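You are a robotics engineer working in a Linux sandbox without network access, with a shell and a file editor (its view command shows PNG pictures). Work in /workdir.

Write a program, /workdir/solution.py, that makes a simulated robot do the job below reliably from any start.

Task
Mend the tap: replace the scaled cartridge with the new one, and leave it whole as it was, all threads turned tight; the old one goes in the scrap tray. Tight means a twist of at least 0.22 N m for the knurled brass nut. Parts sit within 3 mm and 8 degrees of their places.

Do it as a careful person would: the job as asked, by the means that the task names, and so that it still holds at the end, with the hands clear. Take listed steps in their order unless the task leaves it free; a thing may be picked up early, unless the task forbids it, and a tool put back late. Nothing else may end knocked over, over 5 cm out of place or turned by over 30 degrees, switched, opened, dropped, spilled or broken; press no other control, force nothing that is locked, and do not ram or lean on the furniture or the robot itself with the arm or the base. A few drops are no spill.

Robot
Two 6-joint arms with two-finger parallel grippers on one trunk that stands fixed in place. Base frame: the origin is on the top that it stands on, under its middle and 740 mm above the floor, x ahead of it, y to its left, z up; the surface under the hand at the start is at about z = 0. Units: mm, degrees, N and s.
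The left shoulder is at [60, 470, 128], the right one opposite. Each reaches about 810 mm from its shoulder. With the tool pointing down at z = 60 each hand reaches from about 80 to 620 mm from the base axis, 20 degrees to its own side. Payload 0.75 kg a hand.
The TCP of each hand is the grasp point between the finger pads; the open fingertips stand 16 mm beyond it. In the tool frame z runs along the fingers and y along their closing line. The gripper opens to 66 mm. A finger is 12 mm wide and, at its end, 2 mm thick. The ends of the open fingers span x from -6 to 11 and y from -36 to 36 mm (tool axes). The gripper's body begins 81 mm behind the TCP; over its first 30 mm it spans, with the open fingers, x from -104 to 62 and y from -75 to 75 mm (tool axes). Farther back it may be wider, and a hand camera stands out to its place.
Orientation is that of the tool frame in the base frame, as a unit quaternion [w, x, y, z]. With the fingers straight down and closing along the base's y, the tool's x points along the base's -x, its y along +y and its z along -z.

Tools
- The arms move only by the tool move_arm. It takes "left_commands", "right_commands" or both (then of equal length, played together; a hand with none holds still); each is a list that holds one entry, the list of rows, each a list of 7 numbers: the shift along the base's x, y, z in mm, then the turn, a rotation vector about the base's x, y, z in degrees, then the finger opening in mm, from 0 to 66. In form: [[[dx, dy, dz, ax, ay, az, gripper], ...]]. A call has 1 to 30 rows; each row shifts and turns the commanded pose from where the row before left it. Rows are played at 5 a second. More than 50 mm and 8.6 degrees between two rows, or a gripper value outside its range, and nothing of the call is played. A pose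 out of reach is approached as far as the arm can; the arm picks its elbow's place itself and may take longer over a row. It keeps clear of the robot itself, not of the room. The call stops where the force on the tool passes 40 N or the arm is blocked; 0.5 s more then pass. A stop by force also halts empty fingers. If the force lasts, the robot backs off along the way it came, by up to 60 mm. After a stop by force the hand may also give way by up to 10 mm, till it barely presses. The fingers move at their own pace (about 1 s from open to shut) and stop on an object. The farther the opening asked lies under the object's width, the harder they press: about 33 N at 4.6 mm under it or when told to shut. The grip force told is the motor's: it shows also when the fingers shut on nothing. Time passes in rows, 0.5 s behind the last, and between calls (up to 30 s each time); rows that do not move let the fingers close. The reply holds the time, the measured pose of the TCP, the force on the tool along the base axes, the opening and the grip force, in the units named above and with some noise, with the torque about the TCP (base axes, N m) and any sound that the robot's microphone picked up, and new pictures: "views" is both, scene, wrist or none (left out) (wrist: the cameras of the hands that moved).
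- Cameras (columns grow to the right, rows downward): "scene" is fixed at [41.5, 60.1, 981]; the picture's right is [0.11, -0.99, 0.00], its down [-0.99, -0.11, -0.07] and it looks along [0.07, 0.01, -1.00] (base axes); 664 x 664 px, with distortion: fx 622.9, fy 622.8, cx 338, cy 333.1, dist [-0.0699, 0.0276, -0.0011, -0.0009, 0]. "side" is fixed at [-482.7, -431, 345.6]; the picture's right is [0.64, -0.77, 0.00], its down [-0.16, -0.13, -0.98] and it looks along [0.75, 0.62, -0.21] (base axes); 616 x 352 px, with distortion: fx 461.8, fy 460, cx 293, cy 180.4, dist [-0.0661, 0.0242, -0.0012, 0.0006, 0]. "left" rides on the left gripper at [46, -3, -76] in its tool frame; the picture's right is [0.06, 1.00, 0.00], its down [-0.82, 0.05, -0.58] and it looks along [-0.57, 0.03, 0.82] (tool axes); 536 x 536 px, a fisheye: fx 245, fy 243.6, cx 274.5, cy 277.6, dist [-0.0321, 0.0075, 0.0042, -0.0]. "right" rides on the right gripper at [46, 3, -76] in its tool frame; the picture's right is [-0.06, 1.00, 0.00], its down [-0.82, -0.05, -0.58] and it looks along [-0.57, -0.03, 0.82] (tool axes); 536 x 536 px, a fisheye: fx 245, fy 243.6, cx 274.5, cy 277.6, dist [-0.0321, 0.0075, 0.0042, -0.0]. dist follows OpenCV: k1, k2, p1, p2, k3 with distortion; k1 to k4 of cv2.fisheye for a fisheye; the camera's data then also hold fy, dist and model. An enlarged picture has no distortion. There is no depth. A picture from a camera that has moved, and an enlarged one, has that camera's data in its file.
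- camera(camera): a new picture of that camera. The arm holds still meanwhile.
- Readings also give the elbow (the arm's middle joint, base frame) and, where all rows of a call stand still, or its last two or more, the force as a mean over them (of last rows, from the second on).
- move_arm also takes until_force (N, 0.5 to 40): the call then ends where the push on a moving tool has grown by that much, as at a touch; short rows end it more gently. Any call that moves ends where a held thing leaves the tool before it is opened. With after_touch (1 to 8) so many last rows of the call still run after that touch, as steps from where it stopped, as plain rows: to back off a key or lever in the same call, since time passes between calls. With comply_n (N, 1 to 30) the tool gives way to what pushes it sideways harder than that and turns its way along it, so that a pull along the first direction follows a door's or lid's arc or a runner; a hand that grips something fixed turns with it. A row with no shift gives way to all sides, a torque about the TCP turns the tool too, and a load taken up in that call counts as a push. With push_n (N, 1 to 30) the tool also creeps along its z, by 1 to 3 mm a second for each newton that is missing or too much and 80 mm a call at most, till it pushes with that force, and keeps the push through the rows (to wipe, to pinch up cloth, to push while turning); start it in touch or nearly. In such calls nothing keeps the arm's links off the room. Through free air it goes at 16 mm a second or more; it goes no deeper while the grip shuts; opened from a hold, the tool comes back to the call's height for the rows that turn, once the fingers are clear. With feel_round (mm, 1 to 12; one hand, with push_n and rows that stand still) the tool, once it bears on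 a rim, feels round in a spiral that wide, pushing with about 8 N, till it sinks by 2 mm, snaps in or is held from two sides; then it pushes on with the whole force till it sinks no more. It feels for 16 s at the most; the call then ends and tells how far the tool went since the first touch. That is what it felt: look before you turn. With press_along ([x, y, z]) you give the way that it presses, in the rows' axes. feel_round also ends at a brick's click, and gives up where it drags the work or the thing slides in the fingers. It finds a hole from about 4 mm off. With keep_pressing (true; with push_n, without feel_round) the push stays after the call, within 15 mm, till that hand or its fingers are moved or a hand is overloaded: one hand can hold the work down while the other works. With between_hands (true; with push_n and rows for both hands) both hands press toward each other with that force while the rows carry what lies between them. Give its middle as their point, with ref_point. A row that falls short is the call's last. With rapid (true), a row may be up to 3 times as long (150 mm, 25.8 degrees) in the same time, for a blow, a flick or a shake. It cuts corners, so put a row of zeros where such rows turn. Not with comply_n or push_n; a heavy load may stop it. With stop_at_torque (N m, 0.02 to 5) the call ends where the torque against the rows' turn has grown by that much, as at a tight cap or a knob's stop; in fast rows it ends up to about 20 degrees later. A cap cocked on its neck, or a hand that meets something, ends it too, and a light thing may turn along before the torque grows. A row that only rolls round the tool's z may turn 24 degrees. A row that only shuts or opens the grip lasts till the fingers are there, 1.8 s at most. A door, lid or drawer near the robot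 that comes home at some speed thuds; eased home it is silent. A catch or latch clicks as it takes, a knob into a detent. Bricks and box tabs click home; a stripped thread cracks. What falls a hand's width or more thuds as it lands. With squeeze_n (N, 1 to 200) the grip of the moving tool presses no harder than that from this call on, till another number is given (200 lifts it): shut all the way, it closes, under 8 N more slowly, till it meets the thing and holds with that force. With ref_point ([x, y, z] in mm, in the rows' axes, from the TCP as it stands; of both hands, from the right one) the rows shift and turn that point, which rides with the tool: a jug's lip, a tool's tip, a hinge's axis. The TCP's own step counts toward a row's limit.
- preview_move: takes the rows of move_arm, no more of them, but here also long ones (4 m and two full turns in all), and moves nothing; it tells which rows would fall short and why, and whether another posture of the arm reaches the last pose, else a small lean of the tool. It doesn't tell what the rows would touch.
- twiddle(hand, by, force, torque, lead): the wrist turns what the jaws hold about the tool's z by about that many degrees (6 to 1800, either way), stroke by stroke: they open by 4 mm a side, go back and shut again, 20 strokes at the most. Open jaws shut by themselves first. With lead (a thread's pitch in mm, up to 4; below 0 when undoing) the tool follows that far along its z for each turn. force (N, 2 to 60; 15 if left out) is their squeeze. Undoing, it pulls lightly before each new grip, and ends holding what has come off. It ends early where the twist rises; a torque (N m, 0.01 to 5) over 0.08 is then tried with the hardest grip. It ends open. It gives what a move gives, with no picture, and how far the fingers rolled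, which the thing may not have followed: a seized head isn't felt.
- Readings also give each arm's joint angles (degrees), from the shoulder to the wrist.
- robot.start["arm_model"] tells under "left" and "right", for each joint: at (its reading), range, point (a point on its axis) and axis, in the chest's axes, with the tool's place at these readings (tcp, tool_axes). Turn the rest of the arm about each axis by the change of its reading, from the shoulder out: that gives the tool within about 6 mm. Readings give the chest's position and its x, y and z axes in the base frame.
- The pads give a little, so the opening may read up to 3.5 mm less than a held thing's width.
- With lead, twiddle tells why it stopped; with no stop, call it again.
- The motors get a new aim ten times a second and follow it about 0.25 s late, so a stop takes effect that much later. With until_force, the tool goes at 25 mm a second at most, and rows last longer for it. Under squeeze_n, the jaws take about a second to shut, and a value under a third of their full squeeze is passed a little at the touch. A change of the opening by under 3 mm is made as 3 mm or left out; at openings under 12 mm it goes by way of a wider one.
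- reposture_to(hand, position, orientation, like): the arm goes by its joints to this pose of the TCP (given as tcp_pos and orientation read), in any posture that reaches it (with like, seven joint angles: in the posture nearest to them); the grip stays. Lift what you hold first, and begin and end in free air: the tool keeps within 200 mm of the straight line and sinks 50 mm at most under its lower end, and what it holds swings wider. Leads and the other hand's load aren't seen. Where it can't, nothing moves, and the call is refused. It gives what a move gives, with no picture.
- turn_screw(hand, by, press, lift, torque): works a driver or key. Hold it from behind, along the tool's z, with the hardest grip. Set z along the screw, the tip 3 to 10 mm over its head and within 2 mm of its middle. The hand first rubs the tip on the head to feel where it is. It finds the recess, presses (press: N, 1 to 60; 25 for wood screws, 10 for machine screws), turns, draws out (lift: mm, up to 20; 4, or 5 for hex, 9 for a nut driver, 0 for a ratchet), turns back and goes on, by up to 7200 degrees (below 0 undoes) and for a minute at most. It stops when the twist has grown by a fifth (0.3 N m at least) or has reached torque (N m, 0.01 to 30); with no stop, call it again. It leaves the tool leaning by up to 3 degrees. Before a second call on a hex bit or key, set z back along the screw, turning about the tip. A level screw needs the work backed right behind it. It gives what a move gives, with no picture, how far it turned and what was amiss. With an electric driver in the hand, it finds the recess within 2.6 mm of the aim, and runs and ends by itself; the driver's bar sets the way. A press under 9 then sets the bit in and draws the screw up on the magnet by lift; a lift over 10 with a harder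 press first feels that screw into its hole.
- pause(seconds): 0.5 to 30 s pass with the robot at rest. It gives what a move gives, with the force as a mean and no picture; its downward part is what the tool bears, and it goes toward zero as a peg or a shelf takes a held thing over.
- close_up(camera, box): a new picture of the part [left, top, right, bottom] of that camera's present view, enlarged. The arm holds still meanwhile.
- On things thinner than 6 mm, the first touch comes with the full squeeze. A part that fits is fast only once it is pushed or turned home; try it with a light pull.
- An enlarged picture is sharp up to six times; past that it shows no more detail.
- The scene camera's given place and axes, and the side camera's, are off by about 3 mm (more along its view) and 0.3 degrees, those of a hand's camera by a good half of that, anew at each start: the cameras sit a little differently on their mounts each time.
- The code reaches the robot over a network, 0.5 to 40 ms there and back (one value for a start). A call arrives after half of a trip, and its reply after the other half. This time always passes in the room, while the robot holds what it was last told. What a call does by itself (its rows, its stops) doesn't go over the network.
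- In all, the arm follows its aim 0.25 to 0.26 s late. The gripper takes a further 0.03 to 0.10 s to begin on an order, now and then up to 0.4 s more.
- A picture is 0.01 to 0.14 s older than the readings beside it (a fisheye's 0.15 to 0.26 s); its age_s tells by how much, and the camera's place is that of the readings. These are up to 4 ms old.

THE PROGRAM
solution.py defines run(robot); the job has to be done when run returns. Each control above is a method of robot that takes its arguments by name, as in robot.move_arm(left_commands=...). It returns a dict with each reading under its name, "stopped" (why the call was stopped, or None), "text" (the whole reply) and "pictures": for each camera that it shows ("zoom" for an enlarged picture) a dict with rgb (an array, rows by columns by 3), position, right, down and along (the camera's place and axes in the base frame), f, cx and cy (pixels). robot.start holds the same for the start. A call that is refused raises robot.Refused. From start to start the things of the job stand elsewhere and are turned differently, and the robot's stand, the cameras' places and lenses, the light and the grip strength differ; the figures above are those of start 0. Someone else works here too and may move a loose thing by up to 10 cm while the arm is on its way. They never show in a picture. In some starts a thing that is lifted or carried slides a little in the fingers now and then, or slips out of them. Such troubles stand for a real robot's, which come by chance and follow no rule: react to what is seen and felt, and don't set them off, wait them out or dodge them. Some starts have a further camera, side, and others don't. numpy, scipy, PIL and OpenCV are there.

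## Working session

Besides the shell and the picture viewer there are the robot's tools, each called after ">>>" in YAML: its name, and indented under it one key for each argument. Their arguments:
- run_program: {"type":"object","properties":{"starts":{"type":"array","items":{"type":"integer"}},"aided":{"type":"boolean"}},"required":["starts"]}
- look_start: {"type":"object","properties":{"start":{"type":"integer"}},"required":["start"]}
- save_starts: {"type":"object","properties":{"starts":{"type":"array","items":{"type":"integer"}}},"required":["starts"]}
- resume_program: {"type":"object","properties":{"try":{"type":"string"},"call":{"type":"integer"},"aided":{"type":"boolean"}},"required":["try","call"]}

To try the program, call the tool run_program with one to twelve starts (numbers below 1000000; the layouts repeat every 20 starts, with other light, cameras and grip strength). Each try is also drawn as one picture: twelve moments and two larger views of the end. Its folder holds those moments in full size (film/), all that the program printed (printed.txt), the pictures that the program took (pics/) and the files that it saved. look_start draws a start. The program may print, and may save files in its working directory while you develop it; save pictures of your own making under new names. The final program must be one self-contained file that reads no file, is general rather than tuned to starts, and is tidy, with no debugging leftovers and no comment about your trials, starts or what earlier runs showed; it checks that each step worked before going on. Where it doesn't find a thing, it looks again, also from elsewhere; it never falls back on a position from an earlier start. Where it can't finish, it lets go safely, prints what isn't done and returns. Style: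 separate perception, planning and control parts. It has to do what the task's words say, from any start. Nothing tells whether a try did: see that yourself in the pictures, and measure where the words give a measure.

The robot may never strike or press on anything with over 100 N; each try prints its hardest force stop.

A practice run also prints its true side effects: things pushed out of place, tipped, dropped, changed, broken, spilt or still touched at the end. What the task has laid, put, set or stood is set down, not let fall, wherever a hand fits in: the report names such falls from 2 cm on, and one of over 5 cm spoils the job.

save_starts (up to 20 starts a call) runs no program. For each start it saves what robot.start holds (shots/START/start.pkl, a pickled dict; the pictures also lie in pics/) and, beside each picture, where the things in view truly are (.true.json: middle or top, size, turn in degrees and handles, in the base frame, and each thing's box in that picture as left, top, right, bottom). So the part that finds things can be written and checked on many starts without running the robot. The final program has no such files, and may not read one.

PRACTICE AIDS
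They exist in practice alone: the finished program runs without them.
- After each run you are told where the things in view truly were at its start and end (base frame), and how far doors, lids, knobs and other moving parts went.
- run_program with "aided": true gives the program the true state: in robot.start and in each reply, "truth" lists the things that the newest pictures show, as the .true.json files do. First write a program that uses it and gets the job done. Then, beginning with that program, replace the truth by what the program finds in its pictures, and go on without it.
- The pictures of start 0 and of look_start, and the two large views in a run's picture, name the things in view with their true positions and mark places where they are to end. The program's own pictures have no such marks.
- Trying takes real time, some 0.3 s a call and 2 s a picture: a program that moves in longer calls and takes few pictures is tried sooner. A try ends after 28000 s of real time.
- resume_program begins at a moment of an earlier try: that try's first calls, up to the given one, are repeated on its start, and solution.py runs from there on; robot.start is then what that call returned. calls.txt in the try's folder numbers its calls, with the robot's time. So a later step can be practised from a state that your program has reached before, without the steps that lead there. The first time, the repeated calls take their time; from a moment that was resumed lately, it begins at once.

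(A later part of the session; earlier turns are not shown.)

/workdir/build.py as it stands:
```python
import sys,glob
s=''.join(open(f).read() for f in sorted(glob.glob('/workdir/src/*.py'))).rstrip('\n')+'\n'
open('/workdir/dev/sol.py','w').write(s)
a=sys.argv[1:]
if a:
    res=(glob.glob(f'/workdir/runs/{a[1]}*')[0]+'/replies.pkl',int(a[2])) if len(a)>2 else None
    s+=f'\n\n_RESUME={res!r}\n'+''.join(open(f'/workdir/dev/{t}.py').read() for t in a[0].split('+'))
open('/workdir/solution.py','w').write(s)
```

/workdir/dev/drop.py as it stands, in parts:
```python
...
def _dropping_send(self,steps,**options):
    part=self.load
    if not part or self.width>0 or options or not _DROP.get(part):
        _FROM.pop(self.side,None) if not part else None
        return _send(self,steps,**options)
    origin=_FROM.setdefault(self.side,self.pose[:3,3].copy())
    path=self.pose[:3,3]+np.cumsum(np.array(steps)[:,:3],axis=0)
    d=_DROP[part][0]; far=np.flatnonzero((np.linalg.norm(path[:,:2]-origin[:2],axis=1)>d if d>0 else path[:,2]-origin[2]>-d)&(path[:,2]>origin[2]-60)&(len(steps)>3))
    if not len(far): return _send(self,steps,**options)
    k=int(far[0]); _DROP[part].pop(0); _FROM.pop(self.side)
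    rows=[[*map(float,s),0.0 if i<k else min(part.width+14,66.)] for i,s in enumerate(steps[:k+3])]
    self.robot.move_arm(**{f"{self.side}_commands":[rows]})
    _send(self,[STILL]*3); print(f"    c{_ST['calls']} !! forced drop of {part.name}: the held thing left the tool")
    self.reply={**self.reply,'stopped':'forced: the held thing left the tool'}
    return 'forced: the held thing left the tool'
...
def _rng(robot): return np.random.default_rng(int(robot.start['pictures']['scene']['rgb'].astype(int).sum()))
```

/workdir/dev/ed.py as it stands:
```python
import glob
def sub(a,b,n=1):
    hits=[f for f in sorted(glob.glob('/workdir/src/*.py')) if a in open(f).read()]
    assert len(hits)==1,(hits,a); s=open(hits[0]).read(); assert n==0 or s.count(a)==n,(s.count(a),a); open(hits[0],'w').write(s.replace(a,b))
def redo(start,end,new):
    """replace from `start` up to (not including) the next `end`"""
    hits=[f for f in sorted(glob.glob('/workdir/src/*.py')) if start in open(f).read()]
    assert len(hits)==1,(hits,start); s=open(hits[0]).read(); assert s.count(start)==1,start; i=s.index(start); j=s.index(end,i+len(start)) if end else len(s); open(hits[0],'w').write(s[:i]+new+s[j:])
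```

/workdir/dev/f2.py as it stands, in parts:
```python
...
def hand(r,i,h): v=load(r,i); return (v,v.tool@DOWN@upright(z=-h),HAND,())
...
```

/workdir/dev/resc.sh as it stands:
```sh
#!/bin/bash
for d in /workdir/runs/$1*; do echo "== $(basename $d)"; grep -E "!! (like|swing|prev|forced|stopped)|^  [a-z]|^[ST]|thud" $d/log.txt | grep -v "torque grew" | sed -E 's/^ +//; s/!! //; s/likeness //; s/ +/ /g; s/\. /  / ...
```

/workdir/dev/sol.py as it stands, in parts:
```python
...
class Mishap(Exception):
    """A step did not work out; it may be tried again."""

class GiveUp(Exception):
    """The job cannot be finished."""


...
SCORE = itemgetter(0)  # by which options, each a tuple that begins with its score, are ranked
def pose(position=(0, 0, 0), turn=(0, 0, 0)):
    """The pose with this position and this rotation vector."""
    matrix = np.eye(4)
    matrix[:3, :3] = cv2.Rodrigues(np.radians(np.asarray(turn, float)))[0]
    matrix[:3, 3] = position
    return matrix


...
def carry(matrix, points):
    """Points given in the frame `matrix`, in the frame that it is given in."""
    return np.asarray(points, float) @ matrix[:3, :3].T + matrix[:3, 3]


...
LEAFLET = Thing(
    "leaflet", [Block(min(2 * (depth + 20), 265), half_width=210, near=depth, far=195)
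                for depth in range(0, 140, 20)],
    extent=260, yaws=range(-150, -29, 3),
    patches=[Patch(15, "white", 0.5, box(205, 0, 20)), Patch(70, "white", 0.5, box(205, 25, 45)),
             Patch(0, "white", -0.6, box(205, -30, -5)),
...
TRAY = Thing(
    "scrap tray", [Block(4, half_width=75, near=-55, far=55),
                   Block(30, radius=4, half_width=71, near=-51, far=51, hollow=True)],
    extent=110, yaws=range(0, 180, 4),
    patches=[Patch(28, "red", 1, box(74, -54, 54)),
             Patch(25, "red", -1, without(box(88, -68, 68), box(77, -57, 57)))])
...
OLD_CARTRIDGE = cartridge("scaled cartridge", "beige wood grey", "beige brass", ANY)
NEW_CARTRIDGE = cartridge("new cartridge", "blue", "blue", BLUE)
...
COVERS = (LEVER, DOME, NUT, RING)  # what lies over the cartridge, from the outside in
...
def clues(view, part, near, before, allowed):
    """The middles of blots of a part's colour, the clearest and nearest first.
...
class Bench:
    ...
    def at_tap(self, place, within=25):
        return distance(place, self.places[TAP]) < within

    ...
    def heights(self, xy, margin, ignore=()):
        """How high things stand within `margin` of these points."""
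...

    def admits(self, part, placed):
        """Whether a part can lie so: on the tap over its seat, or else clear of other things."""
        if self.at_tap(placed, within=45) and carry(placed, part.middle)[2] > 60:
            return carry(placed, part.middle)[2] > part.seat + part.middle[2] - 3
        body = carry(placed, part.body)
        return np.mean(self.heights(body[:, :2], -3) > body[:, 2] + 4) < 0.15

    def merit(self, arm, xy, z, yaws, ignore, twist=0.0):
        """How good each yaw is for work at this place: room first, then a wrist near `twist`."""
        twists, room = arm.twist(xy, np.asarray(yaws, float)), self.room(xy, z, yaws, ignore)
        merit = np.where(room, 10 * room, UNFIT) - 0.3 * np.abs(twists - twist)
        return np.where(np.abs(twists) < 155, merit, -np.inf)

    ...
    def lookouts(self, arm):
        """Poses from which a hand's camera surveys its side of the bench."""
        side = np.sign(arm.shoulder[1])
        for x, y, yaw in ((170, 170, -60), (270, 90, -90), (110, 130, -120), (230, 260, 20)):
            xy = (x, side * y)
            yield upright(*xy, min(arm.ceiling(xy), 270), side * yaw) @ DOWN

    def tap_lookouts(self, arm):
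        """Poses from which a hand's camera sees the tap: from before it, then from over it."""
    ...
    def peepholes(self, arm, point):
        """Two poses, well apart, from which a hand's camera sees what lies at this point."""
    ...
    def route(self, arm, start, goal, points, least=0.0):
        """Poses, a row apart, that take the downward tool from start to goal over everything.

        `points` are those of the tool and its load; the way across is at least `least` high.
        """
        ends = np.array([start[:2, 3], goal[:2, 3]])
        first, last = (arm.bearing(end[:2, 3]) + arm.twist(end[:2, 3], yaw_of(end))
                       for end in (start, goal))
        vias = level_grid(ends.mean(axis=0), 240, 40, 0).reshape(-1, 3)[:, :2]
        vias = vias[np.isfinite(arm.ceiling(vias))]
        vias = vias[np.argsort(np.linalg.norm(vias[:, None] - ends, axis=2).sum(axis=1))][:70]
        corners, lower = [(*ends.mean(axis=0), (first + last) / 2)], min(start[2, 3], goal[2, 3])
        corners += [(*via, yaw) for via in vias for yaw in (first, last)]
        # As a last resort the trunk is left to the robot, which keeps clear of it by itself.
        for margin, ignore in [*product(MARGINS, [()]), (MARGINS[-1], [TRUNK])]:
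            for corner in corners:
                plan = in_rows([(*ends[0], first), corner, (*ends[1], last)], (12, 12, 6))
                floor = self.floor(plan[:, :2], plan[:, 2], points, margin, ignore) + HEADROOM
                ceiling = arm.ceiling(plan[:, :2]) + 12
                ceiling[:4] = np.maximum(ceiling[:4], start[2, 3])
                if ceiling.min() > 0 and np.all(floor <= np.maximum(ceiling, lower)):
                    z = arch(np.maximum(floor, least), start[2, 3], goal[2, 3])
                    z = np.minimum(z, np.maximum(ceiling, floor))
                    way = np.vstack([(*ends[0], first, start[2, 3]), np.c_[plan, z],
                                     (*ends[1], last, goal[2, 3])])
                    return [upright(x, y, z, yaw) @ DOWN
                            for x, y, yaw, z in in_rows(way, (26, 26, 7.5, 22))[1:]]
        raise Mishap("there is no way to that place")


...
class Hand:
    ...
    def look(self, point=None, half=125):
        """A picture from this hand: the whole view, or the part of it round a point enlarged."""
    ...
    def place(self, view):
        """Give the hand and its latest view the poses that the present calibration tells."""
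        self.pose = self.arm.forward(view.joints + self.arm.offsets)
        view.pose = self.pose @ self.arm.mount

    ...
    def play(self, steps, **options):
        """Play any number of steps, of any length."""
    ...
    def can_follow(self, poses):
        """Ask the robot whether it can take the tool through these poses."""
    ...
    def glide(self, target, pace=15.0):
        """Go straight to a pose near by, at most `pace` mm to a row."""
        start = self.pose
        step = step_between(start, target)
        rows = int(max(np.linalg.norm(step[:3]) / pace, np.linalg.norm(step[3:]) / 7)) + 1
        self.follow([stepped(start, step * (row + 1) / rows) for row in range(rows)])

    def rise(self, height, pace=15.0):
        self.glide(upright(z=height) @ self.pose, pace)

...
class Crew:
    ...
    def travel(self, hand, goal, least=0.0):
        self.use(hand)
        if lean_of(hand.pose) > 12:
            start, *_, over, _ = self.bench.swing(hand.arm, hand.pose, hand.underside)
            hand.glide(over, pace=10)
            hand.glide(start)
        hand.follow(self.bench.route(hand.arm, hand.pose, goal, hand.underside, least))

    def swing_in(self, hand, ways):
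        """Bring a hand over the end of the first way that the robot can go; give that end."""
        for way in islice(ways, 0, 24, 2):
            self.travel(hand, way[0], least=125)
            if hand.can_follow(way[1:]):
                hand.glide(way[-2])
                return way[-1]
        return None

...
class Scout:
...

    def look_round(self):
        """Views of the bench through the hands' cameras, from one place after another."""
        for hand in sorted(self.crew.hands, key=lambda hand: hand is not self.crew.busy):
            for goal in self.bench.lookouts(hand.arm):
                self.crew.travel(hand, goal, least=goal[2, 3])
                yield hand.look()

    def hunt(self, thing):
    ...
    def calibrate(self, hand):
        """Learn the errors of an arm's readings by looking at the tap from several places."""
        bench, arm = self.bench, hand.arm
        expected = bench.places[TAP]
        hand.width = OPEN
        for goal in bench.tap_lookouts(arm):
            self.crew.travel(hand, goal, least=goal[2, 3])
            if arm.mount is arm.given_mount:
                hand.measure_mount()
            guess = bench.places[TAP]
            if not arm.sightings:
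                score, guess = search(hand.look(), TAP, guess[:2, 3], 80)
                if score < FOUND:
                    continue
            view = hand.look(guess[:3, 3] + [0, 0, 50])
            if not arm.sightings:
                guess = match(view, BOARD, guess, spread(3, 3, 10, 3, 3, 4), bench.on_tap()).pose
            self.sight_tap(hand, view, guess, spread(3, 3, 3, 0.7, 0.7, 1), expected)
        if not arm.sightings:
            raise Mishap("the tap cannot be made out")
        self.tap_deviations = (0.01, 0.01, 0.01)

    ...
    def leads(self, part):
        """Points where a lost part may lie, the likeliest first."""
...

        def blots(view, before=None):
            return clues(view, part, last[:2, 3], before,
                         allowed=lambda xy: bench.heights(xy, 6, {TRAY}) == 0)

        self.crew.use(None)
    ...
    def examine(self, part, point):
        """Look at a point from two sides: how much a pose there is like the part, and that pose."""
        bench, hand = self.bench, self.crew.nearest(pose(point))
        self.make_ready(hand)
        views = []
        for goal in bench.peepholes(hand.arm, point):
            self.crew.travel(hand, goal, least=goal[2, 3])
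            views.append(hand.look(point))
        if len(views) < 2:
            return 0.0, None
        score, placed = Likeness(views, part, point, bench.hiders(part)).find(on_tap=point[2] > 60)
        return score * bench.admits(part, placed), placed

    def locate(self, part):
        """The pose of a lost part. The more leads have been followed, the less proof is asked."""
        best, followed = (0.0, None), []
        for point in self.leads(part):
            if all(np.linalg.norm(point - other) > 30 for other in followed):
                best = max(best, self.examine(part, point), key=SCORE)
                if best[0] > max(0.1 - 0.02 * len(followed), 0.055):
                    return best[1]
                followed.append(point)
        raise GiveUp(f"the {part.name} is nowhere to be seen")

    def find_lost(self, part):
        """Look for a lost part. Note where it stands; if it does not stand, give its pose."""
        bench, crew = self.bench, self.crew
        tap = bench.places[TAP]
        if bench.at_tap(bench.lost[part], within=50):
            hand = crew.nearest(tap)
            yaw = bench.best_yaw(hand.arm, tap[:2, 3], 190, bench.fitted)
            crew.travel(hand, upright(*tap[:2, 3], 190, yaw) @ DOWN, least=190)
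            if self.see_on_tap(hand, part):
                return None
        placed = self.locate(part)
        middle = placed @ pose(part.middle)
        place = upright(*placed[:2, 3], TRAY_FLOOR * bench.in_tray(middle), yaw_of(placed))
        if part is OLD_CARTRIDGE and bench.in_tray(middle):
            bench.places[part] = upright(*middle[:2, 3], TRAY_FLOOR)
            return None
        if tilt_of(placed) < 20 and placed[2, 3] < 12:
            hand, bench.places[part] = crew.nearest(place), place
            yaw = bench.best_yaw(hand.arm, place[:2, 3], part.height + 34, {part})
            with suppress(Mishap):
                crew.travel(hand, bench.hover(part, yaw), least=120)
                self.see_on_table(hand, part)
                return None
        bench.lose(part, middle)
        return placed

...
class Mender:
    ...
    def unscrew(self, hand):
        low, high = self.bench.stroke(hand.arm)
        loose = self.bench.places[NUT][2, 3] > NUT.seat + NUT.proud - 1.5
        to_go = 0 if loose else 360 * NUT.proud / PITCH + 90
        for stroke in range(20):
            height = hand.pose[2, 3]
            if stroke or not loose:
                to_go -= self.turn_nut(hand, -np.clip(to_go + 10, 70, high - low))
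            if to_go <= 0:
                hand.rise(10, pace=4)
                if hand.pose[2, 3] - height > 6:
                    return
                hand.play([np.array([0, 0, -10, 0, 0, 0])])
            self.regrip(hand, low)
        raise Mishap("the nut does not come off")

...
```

View /workdir/view/c.png

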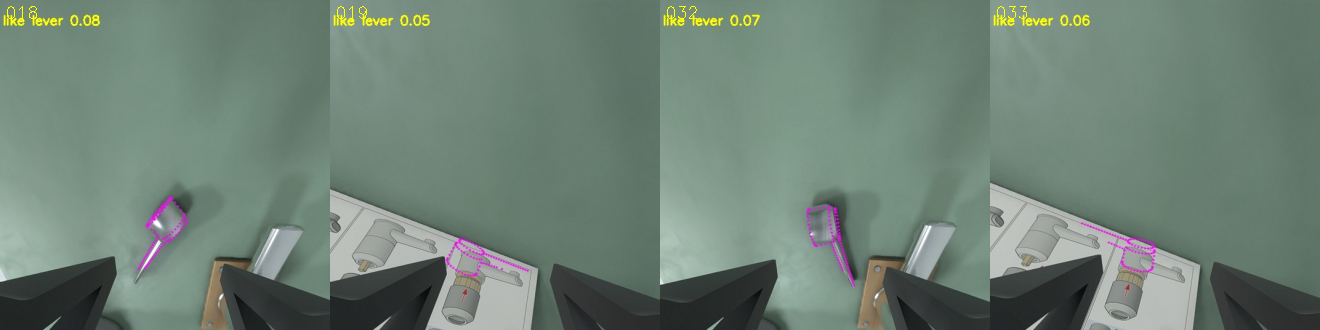

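```bash
cd /workdir; grep -B22 -A12 "the nut is not between" runs/042_start55/log.txt | grep -v settle | cut -c1-150| sed 's/^ *//; s/  */ /g'; grep -E "^c(31[5-9]|32[0-7]) " runs/042_start55/trace.txt | cut -c1-170 | sed 's/  */ /g'
```

```text
c297 set_fingers[0.0] x1 [217.8 46.5 102. ] y-160 o45.4 M-0.00 under [217.7 46.7 75. ]
c298 roll[-180.0] x1 [218. 46.2 102.7] y20 o45.4 M-0.05 under [217.8 46.9 75.7]
c299 set_fingers[66.0] x1 [218.1 45.7 102.9] y20 o65.9 M-0.04 under [217.9 46.4 75.9]
c300 roll[179.7] x1 [219.3 46. 101.7] y-158 o65.9 M0.07 under [219.1 46.8 74.8]
c302 set_fingers[0.0] x1 [217.4 46.3 101.5] y-160 o45.2 M-0.01 under [217.3 46.2 74.5]
c303 roll[-180.0] x1 [218.3 46.8 102.3] y19 o45.2 M-0.10 under [218.3 46.8 75.3]
c304 set_fingers[66.0] x1 [218.2 47.9 102.2] y20 o65.9 M-0.09 under [218.1 48. 75.2]
c305 roll[179.2] x1 [218.7 47.6 106.6] y-158 o65.9 M0.05 under [218.7 47.8 79.6]
c310 set_fingers[0.0] x1 [219. 46.8 100.2] y-159 o45.2 M0.01 under [219.1 46.8 73.2]
c311 roll[-180.0] x1 [216.5 46.3 101.5] y20 o45.2 M-0.13 under [216.6 46.3 74.5]
c312 set_fingers[66.0] x1 [216.5 47.1 101.4] y20 o65.9 M-0.09 under [216.5 47.2 74.4]
c313 roll[179.8] x1 [217.5 47.9 103.7] y-158 o65.9 M0.03 under [217.5 48.1 76.7]
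c318 set_fingers[0.0] x1 [217.7 46.3 101.4] y-159 o45.4 M-0.09 under [217.7 46.3 74.4]
c319 roll[-107.6] x1 [218.2 46.1 101.5] y-52 o45.4 M-0.01 under [218.1 45.9 74.5]
c322 set_fingers[66.0] x1 [217.6 44.7 103.6] y-52 o65.9 M-0.00 under [217.6 44.3 76.6]
c323 roll[107.8] x1 [217.9 45.9 103. ] y-159 o65.9 M0.03 under [217.9 45.6 76. ]
c325 set_fingers[0.0] x1 [217.6 46.5 102.3] y-160 o46.7 M0.01 under [217.6 46.5 75.3]
c326 roll[-70.0] x1 [218.6 59.2 101.4] y-91 o41.4 M-0.62 under [218.4 60.7 74.4]
the nut is not between the fingers as it should be
c327 set_fingers[0.0] x1 [218.6 59.2 101.4] y-91 o41.4 M-0.63 under [218.4 60.8 74.4]
c329 touch_down x2 [218.5 59.2 101.4] y-91 o41.4 M-0.58 under [218.4 60.8 74.4]
c331 set_fingers[61.4] x1 [219.9 46.3 106. ] y-90 o61.6 M-0.06 under [220.2 46.5 79. ]
#40 t941 match nut s0.72 [218.9 46.4 76.1] y-0.2 t0.2 d[ 0.1 0.4 4.1 0. -0.2 -0. ] true [221.0, 50.0] z76.0 y-81.0 t0
#41 t945 match nut s0.76 [218.9 45.6 75.7] y-0.2 t0.3 d[ 0.1 -0.8 -0.4 -0.1 -0.2 -0. ] true [221.0, 50.0] z76.0 y-81.0 t0
c341 set_fingers[0.0] x1 [218.2 46.4 102.5] y-159 o46.7 M-0.02 under [218.1 46.7 75.5]
c344 set_fingers[66.0] x1 [219.7 42.5 105.8] y-159 o65.7 M0.01 under [219.9 42.4 78.8]
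c345 roll[0.1] x1 [219.6 42.6 105.8] y-159 o65.7 M-0.02 under [219.8 42.4 78.8]
c349 set_fingers[0.0] x1 [219.8 46.4 100. ] y-159 o45.4 M0.04 under [219.8 46.4 73. ]
c315 t915.2 l n3 [-1.6 -4. 9.3 -0.8 -0.3 -0.1] w66 -> [225.7 47.3 97.5] F[ 0.9 -1.2 0.5] Mz-0.07 o65.9 
c316 t916.3 l n3 [-3.3 4.1 -2.4 0.6 0.2 0. ] w66 -> [222.5 50.3 93.3] F[ 2. -4.5 0.4] Mz-0.06 o65.9 
c317 t917.5 l n3 [ 1.6 -2.6 6. -1.3 -0.4 0.4] w66 -> [222.4 48.2 99.1] F[ 1.8 -6.1 -0.3] Mz-0.03 o65.9 
c318 t918.8 l n2 [0. 0. 0. 0. 0. 0.] w0 -> [222.3 48.6 99.1] F[ 2.3 -4.2 -0.7] Mz-0.08 o45.4 
c319 t920.4 l n5 [ 0. 0. 0. -5.5 1.7 107.5] w0 -> [222.8 48.4 99.2] F[ 1.6 -3. -0.1] Mz-0.01 o45.4 
c320 t921.9 l n5 [-0.1 0.6 11.6 -0.1 -0.1 0.1] w0 -> [221.9 49.6 104.1] F[ 0. -1.3 -3.5] Mz0.0 o45.4 
c321 t922.6 l n1 [ 0. 0. -10. 0. 0. 0.] w0 -> [222.9 47.2 102.2] F[ 1.8 -4.6 1.9] Mz-0.03 o45.4 
c322 t923.8 l n2 [0. 0. 0. 0. 0. 0.] w66 -> [222.2 47. 101.2] F[ 1.6 -5.1 0.1] Mz0.0 o65.9 
c323 t925.3 l n5 [ 0. 0. 0. 5. -2.2 -107.7] w66 -> [222.5 48.2 100.7] F[ 2.2 -5.4 -1.3] Mz0.03 o65.9 
c324 t926.5 l n3 [ 1.4 -2.9 -7.2 1.1 -0.1 -0.8] w66 -> [222.6 48.3 100.5] F[-0.6 3.6 -0.2] Mz0.09 o65.9 
c325 t927.8 l n2 [0. 0. 0. 0. 0. 0.] w0 -> [222.2 48.8 100. ] F[-1.2 5.1 0.7] Mz0.01 o46.7 
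c326 t929.9 l n4 [ 0. 0. 0. -3.5 -0.1 69.9] w0 -> [223.4 61.5 99.3] F[-6.8 24.9 7.7] Mz-0.63 o41.4 
c327 t930.8 l n2 [0. 0. 0. 0. 0. 0.] w0 -> [223.4 61.5 99.3] F[-6.9 24.4 7.7] Mz-0.64 o41.4 
```

```bash
cd /workdir; grep -E "^c(34[0-9]|35[0-6]) " runs/042_start55/trace.txt | cut -c1-170 | sed 's/  */ /g'; for d in runs/041*; do awk '/^take off the nut/{f=1} /^take off the ring/{f=0} f' $d/log.txt | grep -E "roll\[-" | tail -1 | awk '{print $1}' | while read c; do n=${c#c}; grep -E "^c$n |^c$((n+1)) " $d/trace.txt | sed -E 's/.*-> //; s/ +/ /g' | tr '\n' '|' ; echo; done; done
```

```text
c340 t950.7 l n3 [-0.7 0.8 -3.1 -0.1 -0. 0.1] w66 -> [224.3 47.1 101.3] F[-0.3 -0.6 1.8] Mz0.01 o65.9 
c341 t952.6 l n2 [0. 0. 0. 0. 0. 0.] w0 -> [222.8 48.7 100.2] F[-0.2 3.4 5. ] Mz-0.02 o46.7 
c342 t954.2 l n5 [ 1.2 -3.2 19.5 -1.4 -0.5 0.1] w0 -> [222.7 48.7 103.5] F[ 0.5 -0.1 -4.5] Mz-0.05 o46.7 
c343 t955.0 l n1 [ 0. 0. -10. 0. 0. 0.] w0 -> [223. 47.5 103.6] F[0. 0.5 3.4] Mz-0.03 o46.7 
c344 t956.1 l n2 [0. 0. 0. 0. 0. 0.] w66 -> [224.3 44.8 103.5] F[ 0.3 -1. 0.6] Mz0.01 o65.7 
c345 t956.9 l n1 [ 0. 0. 0. 0. -0. -0.1] w66 -> [224.2 44.8 103.5] F[ 0.5 -0.8 -0.4] Mz-0.02 o65.7 
c346 t958.0 l n3 [-0.5 6.9 -8.3 0.7 0.3 -0. ] w66 -> [221. 51.2 91.7] F[ 1.6 -7.2 -1.2] Mz0.04 o65.7 
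c347 t959.2 l n3 [ 3.8 -1.4 -0.7 0.9 0.3 0.1] w66 -> [222.3 52.3 96.2] F[-2.1 5.1 -1.4] Mz0.09 o65.7 
c348 t960.3 l n3 [-0.2 -4.2 4.2 -1.1 -0.4 -0. ] w66 -> [223.7 49.6 96.6] F[-1. 2.6 -1.3] Mz-0.03 o65.7 
c349 t962.2 l n2 [0. 0. 0. 0. 0. 0.] w0 -> [224.4 48.7 97.7] F[-0.1 0.4 -0.4] Mz0.04 o45.4 
c350 t963.5 l n4 [ 0. 0. 0. -3.6 0.4 69.9] w0 -> [223.1 50.4 97.8] F[-3.2 8.5 -0.1] Mz-0.08 o45.4 
c351 t965.1 l n5 [ 0. 0.1 15.7 -0.7 -0.3 0.1] w0 -> [224.6 49. 104. ] F[ 0.5 0.6 -4.3] Mz-0.03 o45.4 
c352 t967.8 l n11 [ 0.8 2.3 69.3 -0.7 -0.2 0.7] w0 -> [225.5 47.7 173.3] F[ 0. -0.4 -3.8] Mz-0.03 o45.4 
c354 t972.8 l n16 [-182.7 170.8 -131.6 0.4 0.9 -22. ] w0 -> [ 45.1 219.7 59.2] F[-0.4 -3.8 -0.9] Mz-0.04 o45.4 
c356 t974.5 l n5 [ 1.4 2.7 -26.1 1.4 0.4 0.2] w0 -> [ 45.7 222.1 36.1] F[-1.6 -0.3 0.4] Mz0.05 o45.4 
[274.7 98.8 101.4] F[-1.8 -0.2 0.4] Mz-0.03 o45.4 |[274. 100.3 107.5] F[-0.2 -1.5 -4.7] Mz-0.01 o45.4 |
[269.6 101.4 101.1] F[ 4.2 -6.6 -0.2] Mz-0.08 o45.5 |[269.4 102.1 108.9] F[ 0.5 -1.3 -3.4] Mz-0.1 o45.5 |
[129.2 107.8 98.6] F[-1.2 2.5 -0.8] Mz-0.04 o46.7 |[129. 108.6 106.7] F[-0.7 -0.5 -4.1] Mz0.02 o46.7 |
[220.9 10.2 105.3] F[-2.1 5. -0.9] Mz-0.05 o45.4 |[220.5 10.5 113.1] F[-0.9 2.4 -3.2] Mz-0.09 o45.4 |
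[273.4 105.2 100.3] F[-3.9 5.1 -0.2] Mz-0.1 o46.2 |[273.5 104.9 106.7] F[ 0.3 0.5 -3.6] Mz0.01 o46.2 |
[273. 105.6 99.1] F[ 1.5 -3.3 0.1] Mz-0.07 o45.2 |[273.1 105.5 107.7] F[ 0.5 -0.4 -3.7] Mz-0.04 o45.2 |
[170.5 94.5 101.8] F[-1.9 5.5 0.1] Mz-0.06 o45.4 |[170.6 93.4 111.3] F[ 0.2 -0.5 -3.6] Mz-0.06 o45.4 |
[169.7 48.9 103.4] F[ 2. -5.5 -0.3] Mz-0.07 o46.1 |[170. 49.7 112.1] F[ 0.4 -1.1 -3.6] Mz-0.07 o46.1 |
[167.7 97.8 102.1] F[-2.3 4.7 1. ] Mz-0.04 o45.8 |[169.7 95.2 110.7] F[ 0.9 -1.5 -3. ] Mz-0.03 o45.8 |
[274.6 98.7 98.6] F[ 2.9 -3.9 0.9] Mz-0.04 o45.3 |[274.5 99.3 105.2] F[-0.8 0.2 -3.2] Mz-0.04 o45.3 |
[274.1 6. 103.2] F[-3.4 5.4 -0.2] Mz-0.06 o45.4 |[275.1 3.7 111.2] F[-1.6 2.6 -3.3] Mz-0.02 o45.4 |
[274.1 104.7 99.9] F[-4.3 5.7 0. ] Mz-0.05 o45.4 |[275.1 104.3 108.3] F[ 1.6 -1.6 -2.5] Mz-0.06 o45.4 |
```

```bash
cd /workdir/dev; cat > e.py <<'E'
from ed import *
sub('''                hand.rise(10, pace=4)
                if hand.pose[2, 3] - height > 6:
                    return
                hand.play([np.array([0, 0, -10, 0, 0, 0])])
''','''                hand.rise(18, pace=4)
                if hand.pose[2, 3] - height > 8:
                    return
                hand.play([np.array([0, 0, -18, 0, 0, 0])])
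''')
redo('''    def admits(self, part, placed):''','''    def merit(self, arm, xy''','''    def by_leaflet(self, xy):
        """Whether these points are so near the leaflet that its drawings may pass for parts."""
        return self.heights(xy, 35, ignore=set(self.places) - {LEAFLET}) > 0

    def admits(self, part, placed):
        """Whether a part can lie so: on the tap over its seat, or else clear of other things."""
        middle, body = carry(placed, part.middle), carry(placed, part.body)
        if self.at_tap(placed, within=45) and middle[2] > 60:
            return middle[2] > part.seat + part.middle[2] - 3
        buried = np.mean(self.heights(body[:, :2], -3) > body[:, 2] + 4)
        return buried < 0.15 and not self.by_leaflet(middle[:2])

''')
sub('''        def blots(view, before=None):
            return clues(view, part, last[:2, 3], before,
                         allowed=lambda xy: bench.heights(xy, 6, {TRAY}) == 0)
''','''        def blots(view, before=None):
            return clues(view, part, last[:2, 3], before, allowed=lambda xy: (
                (bench.heights(xy, 6, {TRAY}) == 0) & ~bench.by_leaflet(xy)))
''')
redo('''    def locate(self, part):''','''    def find_lost''','''    def locate(self, part):
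        """The pose of a lost part.

        Less proof is asked where the part was last, and the more leads have been followed.
        """
        best, followed = (0.0, None), []
        for point in self.leads(part):
            if all(np.linalg.norm(point - other) > 30 for other in followed):
                best = max(best, self.examine(part, point), key=SCORE)
                expected = point[2] < 60 and np.linalg.norm(point - self.bench.lost[part][:3, 3]) < 60
                if best[0] > max(0.1 - 0.02 * len(followed) - 0.05 * expected, 0.055):
                    return best[1]
                followed.append(point)
        raise GiveUp(f"the {part.name} is nowhere to be seen")

''')
E
python e.py; cd ..; dev/resc.sh 042_start46 | cut -c1-135 | sed 's/ mid/ m/; s/lever at \[[^]]*\]//'| tail -n +31; for s in 40 41 44 47 52; do dev/resc.sh 042_start$s | grep -v "^the left arm stopped: forced" | cut -c1-135 | sed 's/ mid/ m/; s/: the held thing left the tool//'; done
```

```text
c201 t796 swing_in left [263  96.5 29.7] y0 lean23
c212 t816 swing_in left [273.1 91.9 20.2] y-0 lean39 left31
#40 t853  s0.16 m[263.2 105  19.8] t8 true [244.0, 125.0] z0.0 y-127.0 t0
c299 forced drop of nut: the held thing left the tool
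the left arm stopped: forced: the held thing left the tool
c363 forced drop of scaled cartridge: the held thing left the tool
the left arm stopped: forced: the held thing left the tool
#69 t1106 scaled cartridge at [324  208  20.] s0.05 m[322.8 184  42.2] t162 true [121.0, 99.0] z48.0 y-178.0 t0
#70 t1128 scaled cartridge at [119.6 97.4 100  ] s0.11 m[118.9 97.4 82.7] t0 true [121.0, 99.0] z48.0 y-178.0 t0
c380 t1153 swing_in left [118.9 97.8 105  ] y-0 lean0
c393 t1174 swing_in left [ 40  140.3 57  ] y-0 lean0 left0
#72 t1206 scaled cartridge at [ 36  152  20.] s0.11 m[ 39  146.8 35.5] t0 true [40.0, 145.0] z0.0 y-178.0 t0
c466 t1318.3 stopped in row 6 (left hand): the held thing left the tool; the commanded pose is now the measured one / None {}
the left arm stopped: stopped in row 6 (left hand): the held thing left the tool; the commanded pose is now the measured one
#108 t1340 new cartridge at [196  36  20.] s0.19 m[195.2 27.2 17.1] t90 true [204.0, 38.0] z-9.0 y-42.0 t90
c480 t1367 swing_in left [199.5 29.9 30  ] y46 lean31
c495 t1398 swing_in left [ 27.8 140.3 41.4] y-0 lean52 left8
#110 t1436 new cartridge at [ 28  144  20.] s0.15 m[ 31  141  32.] t0 true [33.0, 140.0] z0.0 y-137.0 t0
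The tap is mended.
== 042_start40
c43 forced drop of dome cover
#20 t92 dome cover at [192  252  20.] s-0.04 m[219  221  21.1] t91 true [121.0, 50.0] z59.0 y168.0 t0
#21 t120 dome cover at [113.8 47.6 100  ] s0.22 m[112.8 48.3 89.6] t0 true [121.0, 50.0] z59.0 y168.0 t0
c60 t150 swing_in left [113.4 48.2 101  ] y-94 lean0
c73 t174 swing_in left [ 40.2 220.7 42  ] y-0 lean0 left0
#23 t206 dome cover at [ 40  232  20.] s0.16 m[ 42.2 223  31.5] t0 true [46.0, 224.0] z0.0 y-98.0 t0
c278 forced drop of nut
#73 t574 nut at [240  280  20.] s0.20 m[246.8 274.8 17.9] t1 true [250.0, 280.0] z0.0 y43.0 t0
c378 forced drop of dome cover
#84 t787 dome cover at [ 32  204  20.] s0.15 m[ 33  195.8 30.5] t1 true [39.0, 198.0] z0.0 y-90.0 t0
The tap is mended.
== 042_start41
c43 forced drop of dome cover
#20 t94 dome cover at [168  48  20.] s0.03 m[131.2 39  13.8] t97 true [117.0, 15.0] z79.0 y-174.0 t29
#21 t118 dome cover at [112  3.1 100  ] s0.22 m[107.5 19.4 121.9] t29 true [117.0, 15.0] z79.0 y-174.0 t29
c60 t145 swing_in left [105.8 23  132.5] y-70 lean9
c72 t168 swing_in left [ 41.4 199.3 41.7] y-0 lean19 left1
#23 t203 dome cover at [ 44  212  20.] s0.20 m[ 39  206.8 30.5] t1 true [50.0, 203.0] z0.0 y-106.0 t0
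c146 forced drop of nut
the ring does not stand where it was
#70 t534 ring at [116  160  20.] s0.26 m[113.5 160  4  ] t2 true [124.0, 157.0] z0.0 y-126.0 t0
c288 t565.6 None / thud {}
c289 forced drop of ring
#75 t590 ring at [132  156  20.] s0.25 m[129.8 153  4.6] t5 true [139.0, 151.0] z0.0 y-131.0 t0
The tap is mended.
== 042_start44
c44 forced drop of dome cover
c128 forced drop of nut
#28 t220 nut at [220.7 47.5 100  ] s0.23 m[219.7 46.5 93.9] t1 true [221.0, 50.0] z76.0 y-15.0 t0
c141 t251 swing_in left [220.7 48  101.7] y-6 lean1
c151 t275 swing_in left [ 40.9 221.6 24  ] y-0 lean0 left0
#30 t309 nut at [ 40  216  20.] s0.20 m[ 45  223.5 17.1] t3 true [42.0, 224.0] z0.0 y-6.0 t0
c404 forced drop of dome cover
#125 t734 dome cover at [220  232  20.] s0.19 m[219.5 235.8 32  ] t1 true [217.0, 237.0] z0.0 y-165.0 t0
The tap is mended.
== 042_start47
c177 forced drop of new cartridge
the right arm stopped: forced
#87 t310 new cartridge at [ 200  -116  20.] s0.15 m[ 196.5 -124.8 34.6] t1 true [195.0, -127.0] z0.0 y60.0 t0
c233 forced drop of ring
#105 t417 ring at [292  316  20.] s0.22 m[304  317.5 3.6] t8 true [299.0, 315.0] z0.0 y-138.0 t0
c280 forced drop of nut
#142 t514 nut at [ 32  196  20.] s0.16 m[ 44  201  15.4] t6 true [37.0, 195.0] z0.0 y-108.0 t0
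The tap is mended.
== 042_start52
c112 forced drop of ring
c149 forced drop of scaled cartridge
c220 forced drop of new cartridge
#80 t361 new cartridge at [276  304  20.] s-0.11 m[286.2 300.2 42.6] t172 true [281.0, 153.0] z0.0 y-146.0 t0
#81 t378 new cartridge at [167.7 99.7 100  ] s-0.12 m[162.5 102.2 71  ] t13 true [281.0, 153.0] z0.0 y-146.0 t0
#82 t401 new cartridge at [243.3 133.5 20  ] s0.13 m[277.3 153.7 34  ] t0 true [281.0, 153.0] z0.0 y-146.0 t0
The tap is mended.
```

```bash
cd /workdir/dev; cat > e.py <<'E'
from ed import *
sub('''class GiveUp(Exception):''','''class NoWay(Mishap):
    """A hand cannot be brought to a place."""


class GiveUp(Exception):''')
sub('raise Mishap("there is no way to that place")','raise NoWay("there is no way to that place")')
sub('''            self.travel(hand, way[0], least=125)
            if hand.can_follow(way[1:]):
                hand.glide(way[-2])
                return way[-1]
''','''            with suppress(NoWay):
                self.travel(hand, way[0], least=125)
                if hand.can_follow(way[1:]):
                    hand.glide(way[-2])
                    return way[-1]
''')
sub('''    def look_round(self):
        """Views of the bench through the hands' cameras, from one place after another."""
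        for hand in sorted(self.crew.hands, key=lambda hand: hand is not self.crew.busy):
            for goal in self.bench.lookouts(hand.arm):
                self.crew.travel(hand, goal, least=goal[2, 3])
                yield hand.look()
''','''    def visit(self, hand, goals):
        """Take a hand to each of these poses that it can get to, and pause there."""
        for goal in goals:
            with suppress(NoWay):
                self.crew.travel(hand, goal, least=goal[2, 3])
                yield

    def look_round(self):
        """Views of the bench through the hands' cameras, from one place after another."""
        for hand in sorted(self.crew.hands, key=lambda hand: hand is not self.crew.busy):
            for _ in self.visit(hand, self.bench.lookouts(hand.arm)):
                yield hand.look()
''')
sub('''        for goal in bench.tap_lookouts(arm):
            self.crew.travel(hand, goal, least=goal[2, 3])
''','''        for _ in self.visit(hand, bench.tap_lookouts(arm)):
''')
sub('''        views = []
        for goal in bench.peepholes(hand.arm, point):
            self.crew.travel(hand, goal, least=goal[2, 3])
            views.append(hand.look(point))
''','''        views = [hand.look(point) for _ in self.visit(hand, bench.peepholes(hand.arm, point))]
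''')
E
python e.py; cat > ex24.py <<'E'

_attempt=Mender.attempt; _PLAN={}
def _att(self,step):
    if not _PLAN:
        rng=_rng(self.scout.robot); _PLAN['i']=-1
        _PLAN['d']={1:rng.uniform(10,60)}; _PLAN['rng']=rng
    _PLAN['i']+=1; i=_PLAN['i']; _DROP.clear()
    if i in _PLAN['d']: _DROP[[0,*COVERS,OLD_CARTRIDGE,NEW_CARTRIDGE,*COVERS[::-1]][i]]=[_PLAN['d'][i]]
    if i==2: raise SystemError('enough')
    return _attempt(self,step)
Mender.attempt=_att
E
cd ..; python build.py dbg+drop+ex24; awk 'length>100{print FILENAME":"FNR": "length}' src/*.py
```

```text
src/c2_things.py:25: 101
src/c2_things.py:78: 103
src/c2_things.py:91: 101
src/d1_view.py:78: 103
src/e3_leaning.py:62: 102
src/f1_hand.py:121: 102
src/g1_scout.py:128: 102
src/g1_scout.py:221: 102
```

>>> run_program:
  starts: [60,61,62,63,64,65,66,67]
  aided: true

```text
start 60: the program ran to its end; ended at 2603 s after 431 calls; force stops 9, the hardest at 49 N; side effects: none; picture: runs/044_start60/film.png
truly, at the start (base frame, mm): cartridge middle [201.0, -24.0, 43.0], turned 81.0 degrees; chrome dome cover middle [121.0, 50.0, 87.0], turned -180.0 degrees; chrome tap lever middle [121.0, 82.0, 135.0], turned -180.0 degrees; scrap tray top [183.0, -117.0, 4.0], turned -2.0 degrees; tap leaflet middle [416.0, 16.0, 133.0], turned -100.0 degrees; scrap tray middle [183.0, -117.0, 15.0], turned -2.0 degrees
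truly, at the end (base frame, mm): cartridge middle [201.0, -24.0, 43.0], turned 81.0 degrees; knurled brass nut middle [121.0, 50.0, 88.0], turned -180.0 degrees; chrome dome cover middle [121.0, 50.0, 87.0], turned -180.0 degrees; chrome tap lever middle [318.0, 159.0, 13.0], turned -19.0 degrees; scaled cartridge middle [121.0, 49.0, 91.0], turned -180.0 degrees; scrap tray top [183.0, -117.0, 4.0], turned -2.0 degrees
  the left arm stopped: forced: the held thing left the tool
  the left arm stopped: stopped in row 28 (left hand): the force on the tool passed its limit at 49 N (the readings are from after the stop); the commanded pose is now the measured one
  the left arm stopped: stopped in row 30 (left hand): the force on the tool passed its limit at 48 N (the readings are from after the stop); the commanded pose is now the measured one
  the left arm stopped: stopped in row 29 (left hand): the force on the tool passed its limit at 40 N (the readings are from after the stop); the commanded pose is now the measured one
  the left arm stopped: stopped in row 29 (left hand): the force on the tool passed its limit at 40 N (the readings are from after the stop); the commanded pose is now the measured one
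  the left arm stopped: stopped in row 5 (left hand): the force on the tool passed its limit at 49 N (the readings are from after the stop); the commanded pose is now the measured one
  the left arm stopped: stopped in row 29 (left hand): the force on the tool passed its limit at 40 N (the readings are from after the stop); the commanded pose is now the measured one
  the left arm stopped: stopped in row 30 (left hand): the force on the tool passed its limit at 40 N (the readings are from after the stop); the commanded pose is now the measured one
  the left arm stopped: stopped in row 29 (left hand): the force on the tool passed its limit at 40 N (the readings are from after the stop); the commanded pose is now the measured one
  the left arm stopped: stopped in row 30 (left hand): the force on the tool passed its limit at 40 N (the readings are from after the stop); the commanded pose is now the measured one
Stopped: it went wrong again and again. Not done: take off the lever; take off the dome cover; take off the nut; take off the ring; put the scaled cartridge into the scrap tray; fit the new cartridge; fit the ring; fit the nut; fit the dome cover; fit the lever; move the hands clear.

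start 61: the program ran to its end; ended at 428 s after 133 calls; force stops 0; side effects: none; picture: runs/044_start61/film.png
truly, at the start (base frame, mm): cartridge middle [251.0, -23.0, 43.0], turned 18.0 degrees; chrome dome cover middle [121.0, 0.0, 87.0], turned -180.0 degrees; chrome tap lever middle [121.0, 32.0, 135.0], turned -180.0 degrees; scrap tray top [68.0, -247.0, 4.0], turned -55.0 degrees; tap leaflet middle [428.0, 90.0, 133.0], turned -96.0 degrees; scrap tray middle [68.0, -247.0, 15.0], turned -55.0 degrees
truly, at the end (base frame, mm): cartridge middle [251.0, -23.0, 43.0], turned 18.0 degrees; knurled brass nut middle [121.0, 0.0, 88.0], turned -180.0 degrees; chrome dome cover middle [121.0, 0.0, 87.0], turned -180.0 degrees; chrome tap lever middle [233.0, 215.0, 18.0], turned -142.0 degrees; scaled cartridge middle [121.0, -1.0, 91.0], turned -180.0 degrees; scrap tray top [68.0, -247.0, 4.0], turned -55.0 degrees; tap leaflet middle [428.0, 90.0, 133.0], turned -96.0 degrees; scrap tray middle [68.0, -247.0, 15.0], turned -55.0 degrees
  the left arm stopped: forced: the held thing left the tool
Traceback (most recent call last):
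  File "solution.py", line 2334, in run
  File "solution.py", line 2225, in run
  File "solution.py", line 2370, in _att
SystemError: enough

start 62: the program ran to its end; ended at 674 s after 207 calls; force stops 0; side effects: none; picture: runs/044_start62/film.png
truly, at the start (base frame, mm): cartridge middle [120.0, -122.0, 43.0], turned -86.0 degrees; chrome dome cover middle [271.0, 50.0, 87.0], turned -180.0 degrees; chrome tap lever middle [271.0, 82.0, 135.0], turned 180.0 degrees; scrap tray top [248.0, -272.0, 4.0], turned -91.0 degrees; scrap tray middle [248.0, -272.0, 15.0], turned -91.0 degrees; tap leaflet middle [577.0, 22.0, 133.0], turned -102.0 degrees
truly, at the end (base frame, mm): cartridge middle [120.0, -122.0, 43.0], turned -86.0 degrees; knurled brass nut middle [271.0, 50.0, 88.0], turned -180.0 degrees; chrome dome cover middle [271.0, 50.0, 87.0], turned -180.0 degrees; chrome tap lever middle [156.0, 283.0, 18.0], turned -149.0 degrees; scaled cartridge middle [271.0, 49.0, 91.0], turned -180.0 degrees; scrap tray top [248.0, -272.0, 4.0], turned -91.0 degrees; scrap tray middle [248.0, -272.0, 15.0], turned -91.0 degrees
  the left arm stopped: forced: the held thing left the tool
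  the left arm stopped: stopped in row 6 (left hand): the held thing left the tool; the commanded pose is now the measured one
  the left arm stopped: stopped in row 11 (left hand): the held thing left the tool; the commanded pose is now the measured one
  the lever is not between the fingers as it should be
Traceback (most recent call last):
  File "solution.py", line 2334, in run
  File "solution.py", line 2225, in run
  File "solution.py", line 2370, in _att
SystemError: enough

start 63: the program ran to its end; ended at 545 s after 108 calls; force stops 0; side effects: none; picture: runs/044_start63/film.png
truly, at the start (base frame, mm): cartridge middle [189.0, -22.0, 43.0], turned 65.0 degrees; chrome dome cover middle [221.0, 100.0, 87.0], turned -180.0 degrees; chrome tap lever middle [221.0, 132.0, 135.0], turned -180.0 degrees; scrap tray top [258.0, -172.0, 4.0], turned -111.0 degrees; tap leaflet middle [522.0, 313.0, 133.0], turned -108.0 degrees; scrap tray middle [258.0, -172.0, 15.0], turned -111.0 degrees
truly, at the end (base frame, mm): cartridge middle [189.0, -22.0, 43.0], turned 65.0 degrees; knurled brass nut middle [221.0, 100.0, 88.0], turned -180.0 degrees; chrome dome cover middle [221.0, 100.0, 87.0], turned -180.0 degrees; chrome tap lever middle [363.0, 104.0, 16.0], turned 86.0 degrees; scaled cartridge middle [221.0, 99.0, 91.0], turned -180.0 degrees; scrap tray top [258.0, -172.0, 4.0], turned -111.0 degrees; tap leaflet middle [523.0, 313.0, 133.0], turned -108.0 degrees; scrap tray middle [258.0, -172.0, 15.0], turned -111.0 degrees
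  the left arm stopped: forced: the held thing left the tool
Stopped: the lever is nowhere to be seen. Not done: take off the lever; take off the dome cover; take off the nut; take off the ring; put the scaled cartridge into the scrap tray; fit the new cartridge; fit the ring; fit the nut; fit the dome cover; fit the lever; move the hands clear.

start 64: the program ran to its end; ended at 563 s after 146 calls; force stops 0; side effects: none; picture: runs/044_start64/film.png
truly, at the start (base frame, mm): cartridge middle [280.0, -47.0, 43.0], turned -145.0 degrees; chrome dome cover middle [221.0, 50.0, 87.0], turned -180.0 degrees; chrome tap lever middle [221.0, 82.0, 135.0], turned 180.0 degrees; scrap tray top [211.0, -273.0, 4.0], turned -92.0 degrees; tap leaflet middle [439.0, 258.0, 133.0], turned -83.0 degrees; scrap tray middle [211.0, -273.0, 15.0], turned -92.0 degrees
truly, at the end (base frame, mm): cartridge middle [280.0, -47.0, 43.0], turned -145.0 degrees; knurled brass nut middle [221.0, 50.0, 88.0], turned -180.0 degrees; chrome dome cover middle [221.0, 50.0, 87.0], turned 180.0 degrees; chrome tap lever middle [148.0, 200.0, 16.0], turned -35.0 degrees; scaled cartridge middle [221.0, 49.0, 91.0], turned -180.0 degrees; scrap tray top [211.0, -273.0, 4.0], turned -92.0 degrees; tap leaflet middle [439.0, 258.0, 133.0], turned -83.0 degrees; scrap tray middle [211.0, -273.0, 15.0], turned -92.0 degrees
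  the left arm stopped: forced: the held thing left the tool
  the lever is not between the fingers as it should be
Stopped: the lever is nowhere to be seen. Not done: take off the lever; take off the dome cover; take off the nut; take off the ring; put the scaled cartridge into the scrap tray; fit the new cartridge; fit the ring; fit the nut; fit the dome cover; fit the lever; move the hands clear.

start 65: the program ran to its end; ended at 99 s after 38 calls; force stops 0; side effects: none; picture: runs/044_start65/film.png
truly, at the start (base frame, mm): cartridge middle [119.0, -29.0, 43.0], turned -45.0 degrees; chrome dome cover middle [271.0, 100.0, 87.0], turned -180.0 degrees; chrome tap lever middle [271.0, 132.0, 135.0], turned -180.0 degrees; scrap tray top [377.0, -146.0, 4.0], turned -125.0 degrees; tap leaflet middle [487.0, 310.0, 133.0], turned -99.0 degrees; scrap tray middle [377.0, -146.0, 15.0], turned -125.0 degrees
truly, at the end (base frame, mm): cartridge middle [119.0, -29.0, 43.0], turned -45.0 degrees; knurled brass nut middle [271.0, 100.0, 88.0], turned -180.0 degrees; chrome dome cover middle [271.0, 100.0, 87.0], turned -180.0 degrees; chrome tap lever middle [133.0, 131.0, 18.0], turned 179.0 degrees; scaled cartridge middle [271.0, 99.0, 91.0], turned -180.0 degrees; scrap tray top [377.0, -146.0, 4.0], turned -125.0 degrees; scrap tray middle [377.0, -146.0, 15.0], turned -125.0 degrees; tap leaflet middle [487.0, 310.0, 133.0], turned -99.0 degrees
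  the left arm stopped: forced: the held thing left the tool
Traceback (most recent call last):
  File "solution.py", line 2334, in run
  File "solution.py", line 2225, in run
  File "solution.py", line 2370, in _att
SystemError: enough

start 66: the program ran to its end; ended at 404 s after 88 calls; force stops 0; side effects: none; picture: runs/044_start66/film.png
truly, at the start (base frame, mm): cartridge middle [158.0, -1.0, 43.0], turned -128.0 degrees; chrome dome cover middle [121.0, 100.0, 87.0], turned -180.0 degrees; chrome tap lever middle [121.0, 132.0, 135.0], turned 180.0 degrees; scrap tray top [123.0, -162.0, 4.0], turned -89.0 degrees; tap leaflet middle [460.0, 332.0, 133.0], turned -69.0 degrees
truly, at the end (base frame, mm): cartridge middle [158.0, -1.0, 43.0], turned -128.0 degrees; knurled brass nut middle [121.0, 100.0, 88.0], turned -180.0 degrees; chrome dome cover middle [121.0, 100.0, 87.0], turned -180.0 degrees; chrome tap lever middle [300.0, 195.0, 16.0], turned 148.0 degrees; scaled cartridge middle [121.0, 99.0, 91.0], turned -180.0 degrees; scrap tray top [123.0, -162.0, 4.0], turned -89.0 degrees; tap leaflet middle [460.0, 332.0, 133.0], turned -69.0 degrees
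  the left arm stopped: forced: the held thing left the tool
Stopped: the lever is nowhere to be seen. Not done: take off the lever; take off the dome cover; take off the nut; take off the ring; put the scaled cartridge into the scrap tray; fit the new cartridge; fit the ring; fit the nut; fit the dome cover; fit the lever; move the hands clear.

start 67: the program ran to its end; ended at 342 s after 116 calls; force stops 0; side effects: none; picture: runs/044_start67/film.png
truly, at the start (base frame, mm): cartridge middle [194.0, -145.0, 43.0], turned 36.0 degrees; chrome dome cover middle [221.0, 0.0, 87.0], turned -180.0 degrees; chrome tap lever middle [221.0, 32.0, 135.0], turned -180.0 degrees; scrap tray top [224.0, -308.0, 4.0], turned -108.0 degrees; tap leaflet middle [441.0, 103.0, 133.0], turned -108.0 degrees; scrap tray middle [224.0, -308.0, 15.0], turned -108.0 degrees
truly, at the end (base frame, mm): cartridge middle [194.0, -145.0, 43.0], turned 36.0 degrees; knurled brass nut middle [221.0, 0.0, 88.0], turned -180.0 degrees; chrome dome cover middle [221.0, 0.0, 87.0], turned -180.0 degrees; chrome tap lever middle [54.0, -245.0, 18.0], turned 31.0 degrees; scaled cartridge middle [221.0, -1.0, 91.0], turned -180.0 degrees; scrap tray top [224.0, -308.0, 4.0], turned -108.0 degrees; scrap tray middle [224.0, -308.0, 15.0], turned -108.0 degrees
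  the left arm stopped: forced: the held thing left the tool
Traceback (most recent call last):
  File "solution.py", line 2334, in run
  File "solution.py", line 2225, in run
  File "solution.py", line 2370, in _att
SystemError: enough
```

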